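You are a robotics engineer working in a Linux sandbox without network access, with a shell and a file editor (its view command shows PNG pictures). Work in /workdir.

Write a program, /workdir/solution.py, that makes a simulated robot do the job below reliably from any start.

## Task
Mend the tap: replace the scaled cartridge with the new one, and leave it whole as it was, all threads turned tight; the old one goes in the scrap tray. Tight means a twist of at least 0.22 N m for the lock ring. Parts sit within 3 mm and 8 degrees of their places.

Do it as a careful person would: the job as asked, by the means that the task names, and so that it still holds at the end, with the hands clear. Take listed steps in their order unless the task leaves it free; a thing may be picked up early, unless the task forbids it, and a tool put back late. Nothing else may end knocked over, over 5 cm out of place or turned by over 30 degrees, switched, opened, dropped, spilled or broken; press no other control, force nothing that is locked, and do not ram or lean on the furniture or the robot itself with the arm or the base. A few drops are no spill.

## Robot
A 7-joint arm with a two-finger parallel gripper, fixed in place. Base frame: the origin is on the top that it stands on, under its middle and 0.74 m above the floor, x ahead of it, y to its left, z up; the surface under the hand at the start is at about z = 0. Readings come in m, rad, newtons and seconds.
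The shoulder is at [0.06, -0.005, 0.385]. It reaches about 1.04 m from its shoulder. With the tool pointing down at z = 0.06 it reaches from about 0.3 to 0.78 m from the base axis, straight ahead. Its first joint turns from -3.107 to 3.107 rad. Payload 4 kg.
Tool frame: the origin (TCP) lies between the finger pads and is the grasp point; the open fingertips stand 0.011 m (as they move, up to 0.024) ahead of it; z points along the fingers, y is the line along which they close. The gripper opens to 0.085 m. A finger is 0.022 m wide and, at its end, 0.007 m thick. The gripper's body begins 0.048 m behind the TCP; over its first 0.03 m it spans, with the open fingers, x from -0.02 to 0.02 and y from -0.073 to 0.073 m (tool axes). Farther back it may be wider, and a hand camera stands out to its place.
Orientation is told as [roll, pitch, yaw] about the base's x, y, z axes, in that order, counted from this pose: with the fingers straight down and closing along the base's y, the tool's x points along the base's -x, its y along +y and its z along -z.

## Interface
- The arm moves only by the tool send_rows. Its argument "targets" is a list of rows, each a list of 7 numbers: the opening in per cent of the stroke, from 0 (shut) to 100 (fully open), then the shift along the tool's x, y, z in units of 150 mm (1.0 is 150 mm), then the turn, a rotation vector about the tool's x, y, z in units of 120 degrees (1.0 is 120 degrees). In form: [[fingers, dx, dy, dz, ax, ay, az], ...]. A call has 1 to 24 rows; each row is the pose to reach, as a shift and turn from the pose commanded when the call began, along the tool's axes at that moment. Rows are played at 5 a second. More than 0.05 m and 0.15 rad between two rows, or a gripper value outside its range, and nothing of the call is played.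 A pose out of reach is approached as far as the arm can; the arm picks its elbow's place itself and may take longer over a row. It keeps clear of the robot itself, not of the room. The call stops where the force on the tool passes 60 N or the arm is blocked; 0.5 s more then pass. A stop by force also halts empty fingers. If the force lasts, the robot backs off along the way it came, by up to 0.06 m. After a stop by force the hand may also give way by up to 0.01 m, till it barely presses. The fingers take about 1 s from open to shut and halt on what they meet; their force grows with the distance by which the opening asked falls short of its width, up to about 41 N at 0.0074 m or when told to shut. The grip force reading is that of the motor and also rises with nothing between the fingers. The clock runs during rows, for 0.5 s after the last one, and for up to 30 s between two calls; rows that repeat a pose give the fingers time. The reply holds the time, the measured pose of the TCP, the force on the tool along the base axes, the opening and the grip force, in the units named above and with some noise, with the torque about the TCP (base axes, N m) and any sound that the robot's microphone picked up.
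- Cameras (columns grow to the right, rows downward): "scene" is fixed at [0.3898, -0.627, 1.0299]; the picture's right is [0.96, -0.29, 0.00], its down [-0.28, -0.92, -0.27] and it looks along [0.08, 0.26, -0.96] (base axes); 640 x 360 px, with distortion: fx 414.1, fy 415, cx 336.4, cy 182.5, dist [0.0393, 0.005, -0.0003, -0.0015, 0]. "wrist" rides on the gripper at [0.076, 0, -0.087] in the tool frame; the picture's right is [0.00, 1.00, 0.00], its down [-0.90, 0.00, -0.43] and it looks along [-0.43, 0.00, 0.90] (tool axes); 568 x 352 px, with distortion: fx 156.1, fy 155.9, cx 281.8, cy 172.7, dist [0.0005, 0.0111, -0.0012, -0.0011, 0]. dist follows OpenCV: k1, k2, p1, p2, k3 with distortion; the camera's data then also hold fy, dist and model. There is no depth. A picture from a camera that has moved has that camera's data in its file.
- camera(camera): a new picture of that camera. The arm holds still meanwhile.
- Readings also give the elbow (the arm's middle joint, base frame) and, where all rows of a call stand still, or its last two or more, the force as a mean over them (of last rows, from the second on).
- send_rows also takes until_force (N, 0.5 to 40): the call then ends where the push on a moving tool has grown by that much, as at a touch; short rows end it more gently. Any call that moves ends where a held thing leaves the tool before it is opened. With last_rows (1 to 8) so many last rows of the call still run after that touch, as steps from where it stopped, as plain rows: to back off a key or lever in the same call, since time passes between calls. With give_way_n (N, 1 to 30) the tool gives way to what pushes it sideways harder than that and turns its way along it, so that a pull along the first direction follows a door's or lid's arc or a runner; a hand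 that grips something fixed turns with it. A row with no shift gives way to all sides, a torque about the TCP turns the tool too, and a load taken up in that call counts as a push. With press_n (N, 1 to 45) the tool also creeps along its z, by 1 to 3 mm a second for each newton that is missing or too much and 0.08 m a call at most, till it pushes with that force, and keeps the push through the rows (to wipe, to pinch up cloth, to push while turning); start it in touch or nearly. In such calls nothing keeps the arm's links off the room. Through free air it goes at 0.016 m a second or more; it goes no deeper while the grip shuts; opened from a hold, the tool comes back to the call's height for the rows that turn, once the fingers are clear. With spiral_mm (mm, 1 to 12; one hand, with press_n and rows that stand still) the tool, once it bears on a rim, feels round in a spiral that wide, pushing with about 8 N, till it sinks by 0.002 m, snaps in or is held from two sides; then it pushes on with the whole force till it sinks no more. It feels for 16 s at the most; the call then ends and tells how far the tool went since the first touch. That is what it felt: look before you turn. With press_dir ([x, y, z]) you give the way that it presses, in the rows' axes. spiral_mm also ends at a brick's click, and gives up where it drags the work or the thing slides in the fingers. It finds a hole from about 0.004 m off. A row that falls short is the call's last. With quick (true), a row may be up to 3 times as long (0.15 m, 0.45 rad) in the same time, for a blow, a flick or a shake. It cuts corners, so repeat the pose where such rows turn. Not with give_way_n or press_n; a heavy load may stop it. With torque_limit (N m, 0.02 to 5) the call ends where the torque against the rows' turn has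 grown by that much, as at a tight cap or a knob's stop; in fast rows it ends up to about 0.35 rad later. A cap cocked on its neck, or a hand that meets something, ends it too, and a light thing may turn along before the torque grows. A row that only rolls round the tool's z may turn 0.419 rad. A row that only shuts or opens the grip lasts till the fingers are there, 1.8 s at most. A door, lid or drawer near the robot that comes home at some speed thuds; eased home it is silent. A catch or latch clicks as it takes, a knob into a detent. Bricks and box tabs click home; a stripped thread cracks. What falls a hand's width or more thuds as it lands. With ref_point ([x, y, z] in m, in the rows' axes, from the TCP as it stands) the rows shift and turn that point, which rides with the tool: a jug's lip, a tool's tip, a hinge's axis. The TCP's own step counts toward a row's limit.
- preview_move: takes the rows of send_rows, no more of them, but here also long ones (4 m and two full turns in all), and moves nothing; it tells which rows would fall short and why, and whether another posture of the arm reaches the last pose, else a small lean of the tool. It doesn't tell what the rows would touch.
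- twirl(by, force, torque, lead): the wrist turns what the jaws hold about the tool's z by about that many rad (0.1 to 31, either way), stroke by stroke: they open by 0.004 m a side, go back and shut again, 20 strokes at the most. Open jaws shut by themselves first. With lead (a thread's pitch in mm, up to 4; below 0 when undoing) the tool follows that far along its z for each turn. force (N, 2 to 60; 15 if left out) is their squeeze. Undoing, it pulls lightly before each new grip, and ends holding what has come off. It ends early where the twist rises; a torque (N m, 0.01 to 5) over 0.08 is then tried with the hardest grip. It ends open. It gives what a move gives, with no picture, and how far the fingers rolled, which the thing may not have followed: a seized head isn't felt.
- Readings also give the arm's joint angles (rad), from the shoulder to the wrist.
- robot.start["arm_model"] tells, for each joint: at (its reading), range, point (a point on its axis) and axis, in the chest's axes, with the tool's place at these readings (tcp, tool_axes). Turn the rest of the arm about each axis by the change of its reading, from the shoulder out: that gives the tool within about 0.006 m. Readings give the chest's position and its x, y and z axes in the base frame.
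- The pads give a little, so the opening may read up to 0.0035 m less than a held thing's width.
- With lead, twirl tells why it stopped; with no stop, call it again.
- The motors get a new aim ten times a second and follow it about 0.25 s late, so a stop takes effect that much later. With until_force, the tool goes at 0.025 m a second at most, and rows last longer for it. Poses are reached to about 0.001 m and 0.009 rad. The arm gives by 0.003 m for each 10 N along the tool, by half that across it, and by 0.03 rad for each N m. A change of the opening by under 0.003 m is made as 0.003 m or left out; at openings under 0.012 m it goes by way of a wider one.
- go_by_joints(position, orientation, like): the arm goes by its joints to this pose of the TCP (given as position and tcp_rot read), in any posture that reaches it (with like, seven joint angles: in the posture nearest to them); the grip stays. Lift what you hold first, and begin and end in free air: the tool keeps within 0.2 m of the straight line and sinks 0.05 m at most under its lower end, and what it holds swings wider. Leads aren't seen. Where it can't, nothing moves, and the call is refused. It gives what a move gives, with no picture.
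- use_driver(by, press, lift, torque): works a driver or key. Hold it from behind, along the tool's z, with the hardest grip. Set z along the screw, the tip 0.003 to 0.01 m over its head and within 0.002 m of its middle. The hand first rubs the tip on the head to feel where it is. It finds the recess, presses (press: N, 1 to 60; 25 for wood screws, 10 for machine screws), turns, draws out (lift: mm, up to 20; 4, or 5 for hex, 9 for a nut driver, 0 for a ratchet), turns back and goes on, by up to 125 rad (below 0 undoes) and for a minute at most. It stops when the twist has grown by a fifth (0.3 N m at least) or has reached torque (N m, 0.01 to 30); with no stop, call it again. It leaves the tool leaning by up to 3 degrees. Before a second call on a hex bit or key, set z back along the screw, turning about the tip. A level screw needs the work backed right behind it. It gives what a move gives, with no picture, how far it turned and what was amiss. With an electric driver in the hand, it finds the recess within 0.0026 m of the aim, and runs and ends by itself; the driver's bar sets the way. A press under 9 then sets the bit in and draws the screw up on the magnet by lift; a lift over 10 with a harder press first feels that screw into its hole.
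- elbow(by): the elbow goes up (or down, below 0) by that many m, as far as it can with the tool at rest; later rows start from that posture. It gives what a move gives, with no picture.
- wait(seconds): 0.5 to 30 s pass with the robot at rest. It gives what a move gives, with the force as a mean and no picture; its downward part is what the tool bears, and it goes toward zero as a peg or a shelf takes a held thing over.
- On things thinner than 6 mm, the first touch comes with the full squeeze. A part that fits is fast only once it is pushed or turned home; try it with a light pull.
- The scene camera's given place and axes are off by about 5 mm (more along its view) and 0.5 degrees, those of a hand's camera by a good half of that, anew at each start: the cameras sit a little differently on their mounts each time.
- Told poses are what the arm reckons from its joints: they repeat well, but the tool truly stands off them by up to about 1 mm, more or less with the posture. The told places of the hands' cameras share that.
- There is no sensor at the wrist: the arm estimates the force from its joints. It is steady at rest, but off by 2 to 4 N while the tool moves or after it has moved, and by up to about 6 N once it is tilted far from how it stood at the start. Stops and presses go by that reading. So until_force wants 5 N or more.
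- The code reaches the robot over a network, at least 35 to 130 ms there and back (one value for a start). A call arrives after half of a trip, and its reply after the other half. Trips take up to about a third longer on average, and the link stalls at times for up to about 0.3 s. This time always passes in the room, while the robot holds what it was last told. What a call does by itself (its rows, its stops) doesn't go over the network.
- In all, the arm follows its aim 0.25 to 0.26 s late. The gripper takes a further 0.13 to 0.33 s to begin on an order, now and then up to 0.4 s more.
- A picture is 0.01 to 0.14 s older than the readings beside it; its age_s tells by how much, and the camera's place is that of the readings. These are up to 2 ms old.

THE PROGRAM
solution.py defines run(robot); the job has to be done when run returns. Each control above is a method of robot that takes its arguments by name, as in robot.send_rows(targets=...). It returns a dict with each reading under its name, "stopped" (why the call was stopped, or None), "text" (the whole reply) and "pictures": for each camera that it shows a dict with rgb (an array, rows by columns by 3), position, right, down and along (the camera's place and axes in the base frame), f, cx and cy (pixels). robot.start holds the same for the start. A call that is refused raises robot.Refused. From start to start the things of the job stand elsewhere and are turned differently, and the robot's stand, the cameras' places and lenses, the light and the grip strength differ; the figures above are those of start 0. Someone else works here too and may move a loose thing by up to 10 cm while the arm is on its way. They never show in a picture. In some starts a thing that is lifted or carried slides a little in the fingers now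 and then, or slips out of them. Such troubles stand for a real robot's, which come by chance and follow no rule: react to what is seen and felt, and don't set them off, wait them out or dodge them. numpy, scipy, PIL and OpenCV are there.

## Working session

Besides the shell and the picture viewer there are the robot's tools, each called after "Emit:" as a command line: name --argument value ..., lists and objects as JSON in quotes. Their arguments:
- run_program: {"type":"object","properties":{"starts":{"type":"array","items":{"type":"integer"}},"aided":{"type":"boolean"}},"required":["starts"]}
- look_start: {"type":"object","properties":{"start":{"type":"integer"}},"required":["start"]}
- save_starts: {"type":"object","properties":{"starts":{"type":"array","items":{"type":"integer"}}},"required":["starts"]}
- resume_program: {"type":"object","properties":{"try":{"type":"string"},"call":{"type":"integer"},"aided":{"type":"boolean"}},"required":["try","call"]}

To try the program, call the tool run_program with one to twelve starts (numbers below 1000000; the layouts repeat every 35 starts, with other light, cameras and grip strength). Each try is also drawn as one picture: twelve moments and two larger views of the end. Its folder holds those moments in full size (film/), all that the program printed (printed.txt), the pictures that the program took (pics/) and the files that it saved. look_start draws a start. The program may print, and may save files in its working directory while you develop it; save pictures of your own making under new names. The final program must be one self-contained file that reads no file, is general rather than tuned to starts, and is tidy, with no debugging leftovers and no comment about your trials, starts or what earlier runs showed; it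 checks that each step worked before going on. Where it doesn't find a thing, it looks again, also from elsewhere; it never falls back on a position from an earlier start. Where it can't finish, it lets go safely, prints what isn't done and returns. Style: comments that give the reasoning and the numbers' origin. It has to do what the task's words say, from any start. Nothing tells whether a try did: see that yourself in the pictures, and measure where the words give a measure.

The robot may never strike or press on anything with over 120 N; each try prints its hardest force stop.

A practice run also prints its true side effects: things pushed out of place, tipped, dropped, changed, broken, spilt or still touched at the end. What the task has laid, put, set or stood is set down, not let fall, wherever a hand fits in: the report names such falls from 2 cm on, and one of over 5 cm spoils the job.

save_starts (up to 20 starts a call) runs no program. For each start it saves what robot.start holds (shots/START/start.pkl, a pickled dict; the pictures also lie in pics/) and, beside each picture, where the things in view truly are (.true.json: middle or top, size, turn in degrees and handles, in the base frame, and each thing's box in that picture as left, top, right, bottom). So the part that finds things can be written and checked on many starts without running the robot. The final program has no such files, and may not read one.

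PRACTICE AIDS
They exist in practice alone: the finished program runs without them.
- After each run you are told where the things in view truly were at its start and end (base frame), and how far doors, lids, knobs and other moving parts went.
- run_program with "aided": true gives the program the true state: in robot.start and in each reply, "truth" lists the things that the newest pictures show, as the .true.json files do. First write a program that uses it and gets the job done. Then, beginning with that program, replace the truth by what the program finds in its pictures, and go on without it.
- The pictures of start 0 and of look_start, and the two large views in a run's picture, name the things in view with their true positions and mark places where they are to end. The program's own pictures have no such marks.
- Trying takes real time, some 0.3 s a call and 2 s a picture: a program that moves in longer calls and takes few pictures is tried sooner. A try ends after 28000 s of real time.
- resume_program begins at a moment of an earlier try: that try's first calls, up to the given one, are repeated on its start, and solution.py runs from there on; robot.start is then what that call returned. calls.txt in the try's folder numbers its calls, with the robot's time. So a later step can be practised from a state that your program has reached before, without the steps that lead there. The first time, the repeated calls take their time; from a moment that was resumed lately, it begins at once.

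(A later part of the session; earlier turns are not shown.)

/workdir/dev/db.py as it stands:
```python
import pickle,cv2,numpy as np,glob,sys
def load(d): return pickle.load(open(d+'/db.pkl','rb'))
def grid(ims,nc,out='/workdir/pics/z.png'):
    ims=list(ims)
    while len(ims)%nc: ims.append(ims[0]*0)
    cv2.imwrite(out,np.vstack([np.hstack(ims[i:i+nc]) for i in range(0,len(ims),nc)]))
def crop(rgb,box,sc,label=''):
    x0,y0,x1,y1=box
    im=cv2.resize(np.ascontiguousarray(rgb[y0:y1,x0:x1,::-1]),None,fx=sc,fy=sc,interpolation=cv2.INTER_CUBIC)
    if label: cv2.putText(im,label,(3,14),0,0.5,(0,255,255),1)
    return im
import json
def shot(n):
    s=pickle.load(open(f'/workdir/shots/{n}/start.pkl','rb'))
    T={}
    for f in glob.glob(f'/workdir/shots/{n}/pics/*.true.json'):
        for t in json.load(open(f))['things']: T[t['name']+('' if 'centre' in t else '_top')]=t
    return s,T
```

```bash
cd /workdir && ls -la . dev dev/src && cat dev/src/00_head.py dev/src/10_arm.py dev/src/20_view.py
```

```text
.:
total 52
drwxr-xr-x  7 agent agent  4096 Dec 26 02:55 .
drwxr-xr-x 22 root  root   4096 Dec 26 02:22 ..
drwxr-xr-x  3 agent agent  4096 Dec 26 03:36 dev
drwxr-xr-x  2 agent agent  4096 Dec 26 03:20 pics
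drwxr-xr-x 33 agent agent  4096 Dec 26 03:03 runs
drwxr-xr-x 37 agent agent  4096 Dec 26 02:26 shots
-rw-r--r--  1 agent agent 15456 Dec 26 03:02 solution.py
drwxr-xr-x  3 agent agent  4096 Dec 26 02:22 start0
-rw-r--r--  1 agent agent   775 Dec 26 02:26 tab.py

dev:
total 112
drwxr-xr-x 3 agent agent 4096 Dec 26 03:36 .
drwxr-xr-x 7 agent agent 4096 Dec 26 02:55 ..
-rw-r--r-- 1 agent agent 9476 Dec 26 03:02 aid1.py
-rw-r--r-- 1 agent agent 5860 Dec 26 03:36 cal.pkl
-rw-r--r-- 1 agent agent  797 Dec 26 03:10 db.py
-rw-r--r-- 1 agent agent 2461 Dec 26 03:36 dims.py
-rw-r--r-- 1 agent agent  766 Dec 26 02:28 e1.py
-rw-r--r-- 1 agent agent  591 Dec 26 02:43 e10.py
-rw-r--r-- 1 agent agent  510 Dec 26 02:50 e11.py
-rw-r--r-- 1 agent agent 1045 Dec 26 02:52 e12.py
-rw-r--r-- 1 agent agent  858 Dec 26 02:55 e13.py
-rw-r--r-- 1 agent agent  979 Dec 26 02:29 e2.py
-rw-r--r-- 1 agent agent  966 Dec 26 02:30 e3.py
-rw-r--r-- 1 agent agent  545 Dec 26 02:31 e4.py
-rw-r--r-- 1 agent agent  391 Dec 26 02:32 e5.py
-rw-r--r-- 1 agent agent  276 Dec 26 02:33 e6.py
-rw-r--r-- 1 agent agent  265 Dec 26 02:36 e7.py
-rw-r--r-- 1 agent agent 1145 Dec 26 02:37 e8.py
-rw-r--r-- 1 agent agent 1099 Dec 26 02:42 e9.py
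-rw-r--r-- 1 agent agent 1638 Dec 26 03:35 lib.py
-rw-r--r-- 1 agent agent 1005 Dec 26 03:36 mkcal.py
drwxr-xr-x 2 agent agent 4096 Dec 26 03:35 src
-rw-r--r-- 1 agent agent  839 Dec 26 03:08 sum1.py
-rw-r--r-- 1 agent agent  593 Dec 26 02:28 view.py
-rw-r--r-- 1 agent agent 3263 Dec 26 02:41 xlib.py

dev/src:
total 52
drwxr-xr-x 2 agent agent 4096 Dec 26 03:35 .
drwxr-xr-x 3 agent agent 4096 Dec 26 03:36 ..
-rw-r--r-- 1 agent agent 2212 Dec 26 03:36 00_head.py
-rw-r--r-- 1 agent agent 4985 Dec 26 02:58 10_arm.py
-rw-r--r-- 1 agent agent 4245 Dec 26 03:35 20_view.py
-rw-r--r-- 1 agent agent 3506 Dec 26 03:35 21_coarse.py
-rw-r--r-- 1 agent agent 3705 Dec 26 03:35 22_edges.py
-rw-r--r-- 1 agent agent 6592 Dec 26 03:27 23_shapes.py
-rw-r--r-- 1 agent agent 5175 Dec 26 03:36 24_rig.py
"""Mend the mixer tap: take off lever, shroud and lock ring, swap the cartridge, build it up again.

Units are m, rad and N, in the base frame unless said otherwise. The kit's sizes and colours were
measured in calibrated pictures; where its things stand is found anew each time.
"""
from dataclasses import dataclass
from functools import cached_property

import cv2
import numpy as np
from scipy import ndimage
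from scipy.optimize import least_squares
from scipy.spatial.transform import Rotation

UP = np.array([0.0, 0.0, 1.0])
FINGERS_DOWN = np.diag([-1.0, 1.0, -1.0])
STROKE = 0.085

BOARD_Z = 0.009
BOARD_HALF = np.array([0.4196, 0.1497])
BOARD_EDGES = [(BOARD_HALF, 0.0083)]
TRAY_HALF = np.array([0.056, 0.066])
TRAY_FLOOR = 0.013

# The tap's own axes start on its column; the spout and the lever's handle point along -x.
PLINTH_X = -0.03
PLINTH_HALF = np.array([0.1198, 0.0848])
PLINTH_EDGES = [(PLINTH_HALF, BOARD_Z), (PLINTH_HALF, 0.0173), (PLINTH_HALF - 0.010, 0.0537)]
DOTS = (-0.008, 0.005)      # the red dot on the lever's hub; the blue one mirrors it in y
HUB_Z = 0.2025              # the hub's top, with the lever on the tap


class Trouble(Exception):
    """A step has not worked and cannot be made good."""


def wrap(angle):
    """The same angle within -pi..pi."""
    return (angle + np.pi) % (2 * np.pi) - np.pi


def heading(angle):
    return np.array([np.cos(angle), np.sin(angle)])


def direction(vector):
    return np.arctan2(vector[1], vector[0])


def spin(yaw):
    """Rotation about the vertical."""
    return Rotation.from_euler("z", yaw).as_matrix()


def at(xy, z):
    return np.array([xy[0], xy[1], z], float)


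def apart(a, b):
    """Level distance."""
    return np.hypot(a[0] - b[0], a[1] - b[1])


def attitude(yaw, lean=0.0):
    """Tool axes: fingers down, leaned about the closing line towards the camera's side.

    The camera then stands on the side opposite to heading(yaw)."""
    return spin(yaw) @ Rotation.from_euler("y", lean).as_matrix() @ FINGERS_DOWN


def finger_lead(opening):
    """How far the fingertips stand ahead of the TCP: 0.011 open, 0.024 shut, on an arc between."""
    return np.sqrt(0.0575 ** 2 - (opening / 2 - 0.0055) ** 2) - 0.033


class Arm:
    """Moves the tool in base coordinates and keeps the latest readings."""

    ROW_STEP, ROW_TURN = 0.04, 0.13     # just inside a row's limits of 0.05 m and 0.15 rad
    ROWS = 24

    def __init__(self, robot):
        self.robot = robot
        self.sounds = []
        self._note(robot.start)
        self.resync()
        self.fingers = 100.0
        model = robot.start["arm_model"]
        self.axis = np.array(robot.start["chest position"][:2]) + model["point"][0][:2]

    def _note(self, reply):
        self.reply = reply
        self.p = np.array(reply["position"], float)
        self.R = Rotation.from_euler("xyz", reply["tcp_rot"]).as_matrix() @ FINGERS_DOWN
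        self.opening = reply["opening"]
        self.force = np.array(reply.get("mean force", reply["contact_force"]), float)
        self.sounds += [line[7:] for line in reply["text"].splitlines() if line.startswith("heard: ")]

    def resync(self):
        """Take the measured pose as the commanded one, which the robot does not tell."""
        self.aim_p, self.aim_R = self.p.copy(), self.R.copy()

    @property
    def yaw(self):
        return np.arctan2(-self.R[0, 1], self.R[1, 1])

    @property
    def lean(self):
        return np.arcsin(np.clip(self.R[2, 0], -1, 1))

    def bearing(self, xy):
        return np.arctan2(xy[1] - self.axis[1], xy[0] - self.axis[0])

    def radius(self, xy):
        return np.hypot(xy[0] - self.axis[0], xy[1] - self.axis[1])

    def winding(self, xy, yaw):
        """The last joint's angle, roughly, for this yaw: 0 with the camera away from the base."""
        return wrap(yaw - self.bearing(xy) - np.pi)

    def play(self, poses, **options):
        """Run through (position, axes) poses; False if a call stopped or fell short."""
        for first in range(0, len(poses), self.ROWS):
            part = poses[first:first + self.ROWS]
            rows = [[self.fingers, *(self.aim_R.T @ (p - self.aim_p) / 0.15),
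                     *(Rotation.from_matrix(self.aim_R.T @ R).as_rotvec() / np.radians(120))] for p, R in part]
            self._note(self.robot.send_rows(targets=np.array(rows, float).tolist(), **options))
            if self.reply["stopped"] or "out of reach" in self.reply["text"]:
                self.resync()
                return False
            self.aim_p, self.aim_R = part[-1]
        return True

    def line(self, p=None, R=None, step=ROW_STEP, turn=ROW_TURN, rest=0, **options):
        """Go straight to a pose, then stand still for `rest` rows."""
        p = self.aim_p if p is None else np.asarray(p, float)
        R = self.aim_R if R is None else R
        twist = Rotation.from_matrix(R @ self.aim_R.T).as_rotvec()
        n = max(1, int(np.ceil(max(np.linalg.norm(p - self.aim_p) / step, np.linalg.norm(twist) / turn))))
        poses = [(self.aim_p + (p - self.aim_p) * s, Rotation.from_rotvec(twist * s).as_matrix() @ self.aim_R)
                 for s in np.arange(1, n + 1) / n]
        return self.play(poses + poses[-1:] * rest, **options)

    def rise(self, by, **options):
        return self.line(self.aim_p + by * UP, **options)

    def swing(self, p, yaw, lean=0.0):
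        """Go straight to p in free air, turning the way that keeps the last joint off its ends."""
        self.resync()
        p0, lean0, joint = self.p, self.lean, self.reply["joint angles"][6]
        w0 = joint + wrap(self.winding(p0, self.yaw) - joint)
        w1 = self.winding(p, yaw)
        sweep = wrap(self.bearing(p) - self.bearing(p0))
        turn = abs(w1 - w0) + abs(sweep) + abs(lean - lean0)
        n = max(1, int(np.ceil(max(np.linalg.norm(p - p0) / self.ROW_STEP, turn / self.ROW_TURN))))
        poses = []
        for s in np.arange(1, n + 1) / n:
            facing = self.bearing(p0) + sweep * s + np.pi + w0 + (w1 - w0) * s
            poses.append((p0 + (p - p0) * s, attitude(facing, lean0 + (lean - lean0) * s)))
        # A call's turns are counted from its first pose, so each must stay under half a turn.
        return all(self.play(poses[i:i + 20]) for i in range(0, n, 20))

    def settle(self, p, R, point=np.zeros(3), within=0.0003, tries=6):
        """Trim the aim till `point` (tool axes) is where the pose (p, R) would have it.

        The joints stick within about 0.5 mm, so only part of the error is added each time."""
        goal = p + R @ point
        for _ in range(tries):
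            error = goal - (self.p + self.R @ point)
            tilt = Rotation.from_matrix(R @ self.R.T).as_rotvec()
            if np.hypot(*error[:2]) < within and abs(error[2]) < 2.5 * within and np.linalg.norm(tilt) < 0.009:
                break
            turned = Rotation.from_rotvec(0.4 * tilt).as_matrix() @ self.aim_R
            self.line(self.aim_p + 0.6 * error + (self.aim_R - turned) @ point, turned)

    def open_to(self, width):
        self.fingers = float(np.clip(100 * width / STROKE, 0, 100))
        self.line(rest=2)

    def shut(self):
        self.open_to(0.0)


def sample(image, pixels, how=cv2.INTER_LINEAR):
    return cv2.remap(image, pixels.astype(np.float32), None, how)


class View:
    """One picture with its camera; for the hand's camera also the tool's (position, axes, opening)."""

    def __init__(self, picture):
        self.rgb = picture["rgb"].astype(np.float32)
        self.told_origin = np.array(picture["position"], float)
        # The axes are told to four places only, so they are made square again.
        self.told_axes = Rotation.from_matrix([picture["right"], picture["down"], picture["along"]]).as_matrix()
        self.origin, self.axes, self.hand = self.told_origin, self.told_axes, None
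        self.focal = np.array([picture["f"], picture.get("fy", picture["f"])])
        self.middle = np.array([picture["cx"], picture["cy"]])
        self.dist = np.array(picture.get("dist", np.zeros(5)), float)

    def project(self, points):
        """Pixels of base-frame points (any shape, last axis xyz); far outside for those not ahead."""
        q = (points - self.origin) @ self.axes.T
        ahead = q[..., 2] > 0.01
        depth = np.where(ahead, q[..., 2], 1.0)
        x, y = q[..., 0] / depth, q[..., 1] / depth
        rr = x * x + y * y
        k1, k2, p1, p2, k3 = self.dist
        gain = 1 + rr * (k1 + rr * (k2 + rr * k3))
        bent = np.stack([x * gain + 2 * p1 * x * y + p2 * (rr + 2 * x * x),
                         y * gain + p1 * (rr + 2 * y * y) + 2 * p2 * x * y], -1)
        # Well beyond the picture's corners the lens formula folds back into it.
        corner = np.sum((self.middle / self.focal) ** 2)
        return np.where((ahead & (rr < 1.5 * corner))[..., None], bent * self.focal + self.middle, -1e4)

    def rays(self, pixels):
        flat = (np.reshape(pixels, (-1, 1, 2)) - self.middle) / self.focal
        flat = cv2.undistortPoints(flat.astype(float), np.eye(3), self.dist).reshape(-1, 2)
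        return np.column_stack([flat, np.ones(len(flat))]) @ self.axes

    def on_level(self, pixels, z):
        """Where the pixels' rays meet the height z."""
        rays = self.rays(pixels)
        return self.origin + rays * ((z - self.origin[2]) / rays[:, 2:])

    def inside(self, pixels, margin=2):
        height, width = self.rgb.shape[:2]
        return np.all((pixels >= margin) & (pixels <= [width - 1 - margin, height - 1 - margin]), -1)

    def behind_hand(self, points):
        """Which points the fingers, their links or the palm hide, all taken as boxes."""
        if self.hand is None:
            return np.zeros(points.shape[:-1], bool)
        tcp, R, opening = self.hand
        eye, inner = (self.origin - tcp) @ R, opening / 2 + 0.0005
        way = (points - self.origin) @ R + 1e-9
        boxes = [((-0.04, -0.08, -0.1), (0.02, 0.08, -0.048))]
        for side in (-1, 1):
            boxes += [((-0.012, side * inner, -0.05), (0.012, side * (inner + 0.009), finger_lead(opening) + 0.001)),
                      ((-0.02, side * (inner + 0.006), -0.05), (0.02, side * 0.075, -0.006))]
        hidden = False
        for corners in np.array(boxes):
            a, b = (corners[0] - eye) / way, (corners[1] - eye) / way
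            hidden = hidden | (np.minimum(a, b).max(-1) < np.minimum(np.maximum(a, b).min(-1), 1))
        return hidden

    @cached_property
    def grain(self):
        """Each pixel's edge direction as (cos, sin) of its doubled angle, fading below 3 levels a pixel."""
        smooth = cv2.GaussianBlur(self.rgb, (0, 0), 0.7)
        gx, gy = cv2.Scharr(smooth, -1, 1, 0) / 32, cv2.Scharr(smooth, -1, 0, 1) / 32
        xx, yy, xy = (gx * gx).mean(-1), (gy * gy).mean(-1), (gx * gy).mean(-1)
        return np.stack([xx - yy, 2 * xy], -1) / (xx + yy + 3.0 ** 2)[..., None]

    def plan(self, centre, half, z, pitch):
        """The picture laid flat at height z: colours [ix, iy], which are in view, and their places."""
        ticks = np.arange(-round(half / pitch), round(half / pitch) + 1) * pitch
        x, y = np.meshgrid(centre[0] + ticks, centre[1] + ticks, indexing="ij")
        points = np.stack([x, y, np.full_like(x, z)], -1)
        pixels = self.project(points)
        return sample(self.rgb, pixels), self.inside(pixels) & ~self.behind_hand(points), points[..., :2]
```

```bash
cd /workdir && cat dev/src/21_coarse.py dev/src/22_edges.py dev/src/23_shapes.py
```

```text
def warmth(rgb):
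    """ln(red / blue): about 0.6 on the board's wood, 0.25 on the bench, 0.1 on the plinth."""
    return np.log((rgb[..., 0] + 6) / (rgb[..., 2] + 6))


def redness(rgb):
    """ln(red / green): above 0.5 in the tray, about 0.22 on the board, 0 on the bench."""
    return np.log((rgb[..., 0] + 6) / (rgb[..., 1] + 6))


def best_box(field, seen, places, half, yaws, band, allowed=True):
    """The rectangle whose inner band stands highest above its outer band in a plan's `field`.

    Only the difference counts, so a colour cast drops out. Gives (difference, middle, yaw)."""
    pitch = places[1, 0, 0] - places[0, 0, 0]
    reach = int((np.hypot(*half) + band) / pitch) + 1
    x, y = np.mgrid[-reach:reach + 1, -reach:reach + 1] * pitch
    seen = seen.astype(np.float32)
    known = (field * seen).astype(np.float32)

    def mean(mask):
        kernel = (mask / mask.sum()).astype(np.float32)
        share = cv2.filter2D(seen, -1, kernel, borderType=cv2.BORDER_CONSTANT)
        return cv2.filter2D(known, -1, kernel, borderType=cv2.BORDER_CONSTANT) / np.maximum(share, 0.01), share

    best = (-np.inf, None, None)
    for yaw in yaws:
        c, s = heading(yaw)
        out = np.maximum(abs(c * x + s * y) - half[0], abs(c * y - s * x) - half[1])
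        (inner, share_in), (outer, share_out) = mean((out < 0) & (out > -band)), mean((out > 0) & (out < band))
        score = np.where((share_in > 0.6) & (share_out > 0.4) & allowed, inner - outer, -np.inf)
        i = np.unravel_index(np.argmax(score), score.shape)
        if score[i] > best[0]:
            best = (float(score[i]), places[i], yaw)
    return best


def on_board(places, board, margin=0.0):
    return np.all(abs((places - board[:2]) @ spin(board[2])[:2, :2]) < BOARD_HALF + margin, -1)


def rough_board(view):
    """(x, y, yaw) of the wooden board within the arm's reach, or None.

    The board stands some 0.3 above the bench in this field, other things by 0.15 at most."""
    centre, yaws = np.zeros(2), np.radians(np.arange(0, 180, 5))
    for half, pitch, within in ((1.3, 0.012, 0.85), (0.55, 0.005, 0.05)):
        rgb, seen, places = view.plan(centre, half, BOARD_Z, pitch)
        field = np.clip(redness(rgb) + 0.5 * warmth(rgb), 0, 0.7)
        near = np.linalg.norm(places - centre, axis=-1) < within
        score, centre, yaw = best_box(field, seen, places, BOARD_HALF, yaws, 0.03, near)
        if score < 0.17:
            return None
        yaws = yaw + np.radians(np.arange(-5, 5.1, 1))
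    return np.r_[centre, yaw]


def rough_plinth(view, board):
    """(x, y, yaw up to half a turn) of the grey plinth, some 0.45 colder and darker than the wood."""
    rgb, seen, places = view.plan(board[:2], 0.6, 0.03, 0.005)
    field = -np.minimum(warmth(rgb), 0.75) - 0.25 * np.log(np.clip(rgb.mean(-1), 50, 150))
    score, middle, yaw = best_box(field, seen & (redness(rgb) < 0.5), places, PLINTH_HALF,
                                  np.radians(np.arange(0, 180, 4)), 0.035, on_board(places, board, -0.05))
    return np.r_[middle, yaw] if score > 0.28 else None


def rough_tray(view, board):
    """(x, y, yaw) of the red tray, some 0.3 redder than the wood."""
    rgb, seen, places = view.plan(board[:2], 0.6, 0.022, 0.005)
    score, middle, yaw = best_box(np.clip(redness(rgb), 0.25, 0.6), seen, places, TRAY_HALF,
                                  np.radians(np.arange(0, 180, 10)), 0.03, on_board(places, board, 0.05))
    return np.r_[middle, yaw] if score > 0.17 else None


def find_edges(view, points, outward, reach, contrast=None):
    """For each point of a modelled outline, the strongest edge across it within `reach` pixels.

    `points` is (n, 2, 3): each with a neighbour a little way along the outline; `outward` points
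    off the outline. `contrast` weighs red, green and blue into a value that must rise outwards;
    without it any change of colour counts. Gives pixels, unit normals and slopes (levels a pixel)."""
    pixels = view.project(points[:, 0])
    along = view.project(points[:, 1]) - pixels
    along /= np.maximum(np.linalg.norm(along, axis=1, keepdims=True), 1e-9)
    normal = along[:, ::-1] * [1, -1]
    normal *= np.where(np.sum(normal * (view.project(points[:, 0] + 1e-4 * outward) - pixels), 1) < 0, -1, 1)[:, None]
    steps = np.arange(-reach - 2, reach + 2.01, 0.25)
    across = pixels[:, None] + steps[:, None] * normal[:, None]
    profile = sum(sample(view.rgb, across + side * along[:, None], cv2.INTER_CUBIC) for side in (-0.8, 0, 0.8)) / 3
    slope = 4 * ndimage.gaussian_filter1d(profile, 2.0, axis=1, order=1)[:, 7:-7]
    steps = steps[7:-7]
    slope = np.linalg.norm(slope, axis=2) / np.sqrt(3) if contrast is None else slope @ contrast
    # Of two like edges the nearer one wins; a slope that still rises at the search's end is none.
    peak = (slope[:, 1:-1] >= slope[:, :-2]) & (slope[:, 1:-1] > slope[:, 2:])
    worth = peak * slope[:, 1:-1] * (1 - 0.5 * (steps[1:-1] / reach) ** 2)
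    rows, k = np.arange(len(pixels)), np.argmax(worth, 1) + 1
    low, top, high = slope[rows, k - 1], slope[rows, k], slope[rows, k + 1]
    offset = steps[k] + 0.125 * np.clip((high - low) / np.maximum(2 * top - low - high, 1e-6), -1, 1)
    found = (worth[rows, k - 1] > 0) & view.inside(pixels, reach + 2) & ~view.behind_hand(points[:, 0])
    return pixels + offset[:, None] * normal, normal, np.where(found, top, 0.0)


DOTS_CLEAR = 0.08    # a clear pair scores 0.15 to 0.35; glare or chance 0.04 at most


def find_dots(view, centre, half, z):
    """The red and the blue dot on the lever's hub at height z: (score, red xy, blue xy)."""
    pitch = 0.0005
    rgb, seen, places = view.plan(centre, half + 0.012, z, pitch)
    red, green, blue = np.moveaxis(rgb, -1, 0)
    fields = (red - green) / (red + green + 30), (blue - red) / (blue + red + 30)
    x, y = np.mgrid[-14:15, -14:15] * pitch
    spots = []
    for field in fields:
        # A dot stands above its surroundings on every side, which an edge does not.
        smooth = cv2.GaussianBlur(field, (0, 0), 2.0)
        rim = (abs(np.hypot(x, y) - 0.0058) < pitch).astype(np.uint8)
        spots.append(np.where(seen, smooth - cv2.dilate(smooth, rim), -1).astype(np.float32))
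    x, y = np.mgrid[-30:31, -30:31] * pitch
    apart = (abs(np.hypot(x, y) - 2 * DOTS[1]) < 0.0015).astype(np.uint8)
    score = np.minimum(spots[0], cv2.dilate(spots[1], apart))
    first = places[np.unravel_index(np.argmax(score), score.shape)]
    partner = np.where(abs(np.linalg.norm(places - first, axis=-1) - 2 * DOTS[1]) < 0.0015, spots[1], -1)
    second = places[np.unravel_index(np.argmax(partner), score.shape)]
    middles = []
    for middle, field in zip((first, second), (red - green, blue - red)):
        for _ in range(3):
            r = np.linalg.norm(places - middle, axis=-1)
            lift = field - np.median(field[abs(r - 0.0058) < 0.0008])
            peak = max(np.median(lift[r < 0.0015]), 1e-3)
            weight = np.clip(lift / peak, 0.2, 0.8) - 0.2
            weight = weight * (r < 0.0052) + 1e-9 * (r < 0.001)
            middle = np.tensordot(weight, places, 2) / weight.sum()
        middles.append(middle)
    return float(score.max()), *middles


def round_points(r, z, middle=(0.0, 0.0), spacing=0.002):
    """Points round a level circle, each with a neighbour, and the outward directions."""
    angles = np.linspace(0, 2 * np.pi, max(10, int(2 * np.pi * r / spacing)), endpoint=False)
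    outward = np.column_stack([np.cos(angles), np.sin(angles), 0 * angles])
    points = at(middle, z) + r * outward
    return np.stack([points, points + 1e-4 * np.cross(UP, outward)], 1), outward


def brass(rgb):
    """0 on wood (ln green/blue about 0.35), 1 on brass (0.8 and more)."""
    return np.clip((np.log((rgb[..., 1] + 6) / (rgb[..., 2] + 6)) - 0.45) / 0.3, 0, 1)


def chrome(rgb):
    """1 on grey, 0 on wood, on the bench's green and on blue."""
    return np.clip(2 - abs(np.log((rgb[..., 1] + 6) / (rgb[..., 2] + 6)) - 0.08) / 0.12, 0, 1)


def blue(rgb):
    return np.clip(-warmth(rgb) / 0.3, 0, 1)


class Shape:
    """What a part looks like, in its own axes from the middle of its foot.

    circles: (r, z, middle, contrast) of its edges; drums: (r, bottom, top) that hide them;
    tint: its colour's test; coloured, plain: circles (r, z) that have and lack that colour."""

    def __init__(self, circles, drums, tint, coloured, plain):
        self.circles, self.drums, self.tint = circles, drums, tint
        self.patches = [np.concatenate([round_points(r, z, spacing=0.006)[0][:, 0] for r, z in rings])
                        for rings in (coloured, plain)]

    def visible(self, points, eye):
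        way = eye - points
        way[:, 2] = np.maximum(way[:, 2], 1e-6)
        nearest = -np.sum(points[:, :2] * way[:, :2], 1) / np.maximum(np.sum(way[:, :2] ** 2, 1), 1e-12)
        clear = np.ones(len(points), bool)
        for r, bottom, top in self.drums:
            enter, leave = np.maximum(bottom - points[:, 2], 0) / way[:, 2], (top - points[:, 2]) / way[:, 2]
            closest = points[:, :2] + np.clip(nearest, enter, np.maximum(enter, leave))[:, None] * way[:, :2]
            clear &= (leave < 1e-4) | (np.linalg.norm(closest, axis=1) > r - 0.0002)
        return clear

    def edges(self, view, foot, R):
        """(points, outward, contrast) for each edge that the part does not hide from this view."""
        eye = (view.origin - foot) @ R
        for r, z, middle, contrast in self.circles:
            points, outward = round_points(r, z, middle)
            keep = self.visible(points[:, 0], eye)
            if keep.sum() > 2:
                yield points[keep], outward[keep], contrast

    def search(self, view, foot, R, shifts):
        """The best of the places foot + shifts, by edge directions and colour: (score 0..1, place)."""
        places = (foot + shifts)[:, None]
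        points = np.concatenate([points[::2] for points, _, _ in self.edges(view, foot, R)]) @ R.T
        pixels = view.project(places + points[:, 0])
        x, y = np.moveaxis(view.project(places + points[:, 1]) - pixels, -1, 0)
        across = np.stack([y * y - x * x, -2 * x * y], -1) / (x * x + y * y + 1e-12)[..., None]
        agree = np.sum(sample(view.grain, pixels) * across, -1)
        score = 0.6 * agree[:, ~view.behind_hand(foot + points[:, 0])].mean(1)
        field = self.tint(view.rgb).astype(np.float32)
        for patch, sign in zip(self.patches, (0.4, -0.4)):
            patch = patch[self.visible(patch, (view.origin - foot) @ R)] @ R.T
            score += sign * sample(field, view.project(places + patch)).mean(1)
        best = np.argmax(score)
        return float(score[best]), places[best, 0]

    def fit(self, views, foot, R, slack, axes=np.eye(3), start=None):
        """Fit the edges: (foot, axes of the part, share of its edges that were found).

        `slack` is the spread expected in shift and turn (along `axes`) about the pose given."""
        def pose(change):
            return foot + axes @ change[:3], Rotation.from_rotvec(axes @ change[3:]).as_matrix() @ R

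        def misses(change):
            p, turned = pose(change)
            return np.concatenate([np.sum((view.project(p + points @ turned.T) - pixels) * normals, 1)
                                   for view, points, pixels, normals in marks])

        slack = np.asarray(slack, float)
        change = np.zeros(6) if start is None else np.r_[(start - foot) @ axes, 0, 0, 0]
        for reach in (3.0, 2.0, 1.5):
            (p, turned), marks, sought = pose(change), [], 0
            for view in views:
                for points, outward, contrast in self.edges(view, p, turned):
                    placed = p + points @ turned.T
                    pixels, normals, slope = find_edges(view, placed, outward @ turned.T, reach, contrast)
                    marks.append((view, points[slope > 2.5, 0], pixels[slope > 2.5], normals[slope > 2.5]))
                    sought += np.sum(~view.behind_hand(placed[:, 0]))
            change = slack * least_squares(lambda c: np.r_[0.8 * damped(misses(c * slack), reach / 4), c],
                                           change / slack, max_nfev=12).x
        return *pose(change), np.sum(abs(misses(change)) < 0.7) / max(sought, 1)


def damped(misses, scale):
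    """Misses (pixels) that count ever less beyond `scale`, since some edges found are the wrong ones."""
    return np.sign(misses) * scale * np.sqrt(np.log1p((misses / scale) ** 2))


def square_grid(half, pitch):
    ticks = np.arange(-round(half / pitch), round(half / pitch) + 1) * pitch
    return np.array([(x, y, 0.0) for x in ticks for y in ticks])


AXIS = (0.0, 0.0)
BLUE_INSIDE, RED_INSIDE = np.array([0.5, 0.0, -0.5]), np.array([-0.5, 0.5, 0.0])
LEVER = Shape([(0.0208, 0.0299, AXIS, None), (0.0234, 0.0011, AXIS, None),
               (0.0027, 0.0299, (DOTS[0], DOTS[1]), RED_INSIDE), (0.0027, 0.0299, (DOTS[0], -DOTS[1]), BLUE_INSIDE)],
              [(0.0234, 0.0, 0.024)], chrome, [(0.016, 0.029)], [(0.03, 0.029)])
SHROUD = Shape([(0.0132, 0.027, AXIS, None), (0.0278, 0.0005, AXIS, None), (0.0278, 0.020, AXIS, None)],
               [(0.0278, 0.0, 0.020)], chrome, [(0.019, 0.026)], [(0.008, 0.026), (0.034, 0.02)])
RING = Shape([(0.024, 0.0153, AXIS, None), (0.0125, 0.0153, AXIS, None), (0.0241, 0.0012, AXIS, None)],
             [(0.024, 0.0, 0.0153)], brass, [(0.018, 0.0153)], [(0.031, 0.008)])
CARTRIDGE = Shape([(0.0171, 0.0082, AXIS, BLUE_INSIDE), (0.0173, 0.0369, AXIS, BLUE_INSIDE),
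                   (0.012, 0.0369, AXIS, -BLUE_INSIDE), (0.012, 0.0494, AXIS, None)],
                  [(0.0171, 0.0, 0.0369), (0.012, 0.0369, 0.0494), (0.006, 0.0494, 0.068)],
                  blue, [(0.015, 0.037), (0.0172, 0.025)], [(0.008, 0.0494), (0.025, 0.02)])
```

```bash
cd /workdir && cat dev/src/24_rig.py dev/lib.py
```

```text
def box_outline(view, middle, yaw, levels, spacing):
    """Outline of stacked boxes from this view: on each side the level (half sizes, z) that stands out most."""
    points, outward = [], []
    for side in range(4):
        normal = at(heading(yaw + side * np.pi / 2), 0)
        along, eye = np.cross(UP, normal), (view.origin - at(middle, 0)) @ normal
        half, z = max(levels, key=lambda level: (level[0][side % 2] - eye) / (view.origin[2] - level[1]))
        length = half[1 - side % 2] - 0.01
        line = at(middle, z) + half[side % 2] * normal + np.arange(-length, length, spacing)[:, None] * along
        points.append(np.stack([line, line + 1e-4 * along], 1))
        outward.append(np.tile(normal, (len(line), 1)))
    return np.concatenate(points), np.concatenate(outward)


class Outline:
    """The edges of the plinth or the board as found in one view, kept in the thing's own axes."""

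    def __init__(self, view, pose, middle, levels, spacing, contrast, reach):
        turn = spin(pose[2])
        points, outward = box_outline(view, pose[:2] + middle * turn[:2, 0], pose[2], levels, spacing)
        pixels, normals, slope = find_edges(view, points, outward, reach, np.array(contrast))
        good = slope > 4
        self.view, self.pixels, self.normals = view, pixels[good], normals[good]
        self.points = (points[good, 0] - at(pose, 0)) @ turn

    def misses(self, pose):
        return np.sum((self.view.project(at(pose, 0) + self.points @ spin(pose[2]).T) - self.pixels) * self.normals, 1)


def plinth_outline(view, tap, reach):
    return Outline(view, tap, PLINTH_X, PLINTH_EDGES, 0.006, (0.5, 0.0, -0.5), reach)


def board_outline(view, board, reach):
    return Outline(view, board, 0.0, BOARD_EDGES, 0.02, (-1.3, 1.0, 0.3), reach)


def fit_plinth(view, tap):
    """The tap's (x, y, yaw) from its plinth in one view, and how many of the edge points agree."""
    for reach in (6, 3, 2):
        outline, last = plinth_outline(view, tap, reach), tap
        tap = least_squares(lambda pose: np.r_[damped(outline.misses(pose), reach / 4), (pose - last) / 0.01],
                            tap, x_scale=0.001).x
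    return tap, int(np.sum(abs(outline.misses(tap)) < 0.7))


class Rig:
    """Where the hand's camera really sits. Its told place is off by some 3 mm, the job needs under 1."""

    def __init__(self, view, p, R):
        self.place = (view.told_origin - p) @ R     # as told, in the tool's axes
        self.axes = view.told_axes @ R
        self.offset = np.zeros(3)                   # between told camera and told TCP, in the base's axes
        self.mount = np.zeros(6)                    # true against told: shift and turn in the camera's axes

    def apply(self, view, opening):
        origin, R = view.told_origin - self.offset, view.told_axes.T @ self.axes
        view.hand = origin - R @ self.place, R, opening
        view.origin = origin + self.mount[:3] @ view.told_axes
        view.axes = Rotation.from_rotvec(self.mount[3:]).as_matrix() @ view.told_axes
        return view

    def calibrate(self, shots, tap, board):
        """From (view, TCP, tool axes) all round the whole tap: the mount, then (tap, board) as x, y, yaw.

        The dots close by fix the camera's shift, the plinth and the board further off its turn."""
        views = [view for view, _, _ in shots]
        design = np.concatenate([np.column_stack([R, np.eye(3)[:, :2]]) for _, _, R in shots])
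        told = np.linalg.lstsq(design, np.concatenate([view.told_origin - p for view, p, _ in shots]), rcond=None)[0]
        self.place, self.offset = told[:3], at(told[3:], 0)
        self.axes = Rotation.from_matrix([view.told_axes @ R for view, _, R in shots]).mean().as_matrix()
        dots = []
        for view in views:
            score, *pair = find_dots(self.apply(view, STROKE), tap[:2], 0.02, HUB_Z)
            if score > DOTS_CLEAR:
                dots.append((view, view.project(np.array([at(dot, HUB_Z) for dot in pair]))))
        if len(dots) < 3:
            return None

        def dot_misses(pose):
            both = at(pose, HUB_Z) + np.array([[*DOTS, 0], [DOTS[0], -DOTS[1], 0]]) @ spin(pose[2]).T
            return np.concatenate([(view.project(both) - pixels).ravel() for view, pixels in dots])

        def misses(x):
            self.mount = x[:6]
            for view in views:
                self.apply(view, STROKE)
            edges = [plinth.misses(x[6:9]) for plinth in plinths] + [rim.misses(x[9:]) for rim in rims]
            return np.r_[damped(np.concatenate(edges), reach / 4), 5 * dot_misses(x[6:9]), x[:3] / 0.006, x[3:6] / 0.01]

        x = np.r_[self.mount, tap, board]
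        for reach in (6, 4, 2, 2):
            plinths = [plinth_outline(view, x[6:9], reach) for view in views]
            rims = [board_outline(view, x[9:], reach) for view in views]
            x = least_squares(misses, x, x_scale=0.001, max_nfev=8).x
            misses(x)
        say('cal', x[:3] * 1000, np.degrees(x[3:6]), self.offset * 1000, x[6:9], 'dots', len(dots), dot_misses(x[6:9]).std())  #D
        return (x[6:9], x[9:]) if np.sqrt(np.mean(dot_misses(x[6:9]) ** 2)) < 0.6 else None
import glob,sys
sys.path.insert(0,'/workdir/dev')
from db import *
for f in sorted(glob.glob('/workdir/dev/src/[0-3]*.py')): exec(compile(open(f).read(),f,'exec'))
np.set_printoptions(precision=3,suppress=True,linewidth=170)
RUNS=['/workdir/runs/021_start0']+sorted(glob.glob('/workdir/runs/022_start*'),key=lambda s:int(s.split('start')[1]))
def truth(P): return {t['name']+('' if 'centre' in t else '_top'):t for t in P['truth']}
SH={'tap lever':LEVER,'dome shroud':SHROUD,'lock ring':RING,'cartridge':CARTRIDGE}
HT={'tap lever':.029,'dome shroud':.0263,'lock ring':.015,'cartridge':.068,'scaled cartridge':.068}
def tpose(P,name):
    t=truth(P).get(name)
    if t is None: return None
    y=np.radians(t['yaw']); off={'tap lever':(0.032,0),'cartridge':(0,0.0015),'scaled cartridge':(0,0.0015)}.get(name,(0,0))
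    return np.array(t['centre'])+spin(y)@[*off,-HT[name]/2],y,t['tilt']
def mk(P,rig): return rig.apply(View(P),P['opening'])
def say(*a): print(*a)
def draw(v,shape,foot,R,sc=4,half=50,label=''):
    c=v.project(foot+R[:,2]*0.02).round().astype(int); x0,y0=np.clip(c-half,0,np.array(v.rgb.shape[1::-1])-2*half)
    im=crop(v.rgb.astype(np.uint8),(x0,y0,x0+2*half,y0+2*half),sc,label)
    for pts,o,con in shape.edges(v,foot,R):
        P=foot+pts[:,0]@R.T
        for p in v.project(P[~v.behind_hand(P)]):
            q=((p-[x0,y0]+0.5)*sc-0.5); cv2.circle(im,tuple((q*16).astype(int)),14,(0,255,0),-1,cv2.LINE_AA,4)
    return im
def rigs():
    C={}
    for d,(r,tap,board) in pickle.load(open('/workdir/dev/cal.pkl','rb')).items():
        C[d]=Rig.__new__(Rig); C[d].__dict__.update(r,tap=tap,board=board)
    return C
```

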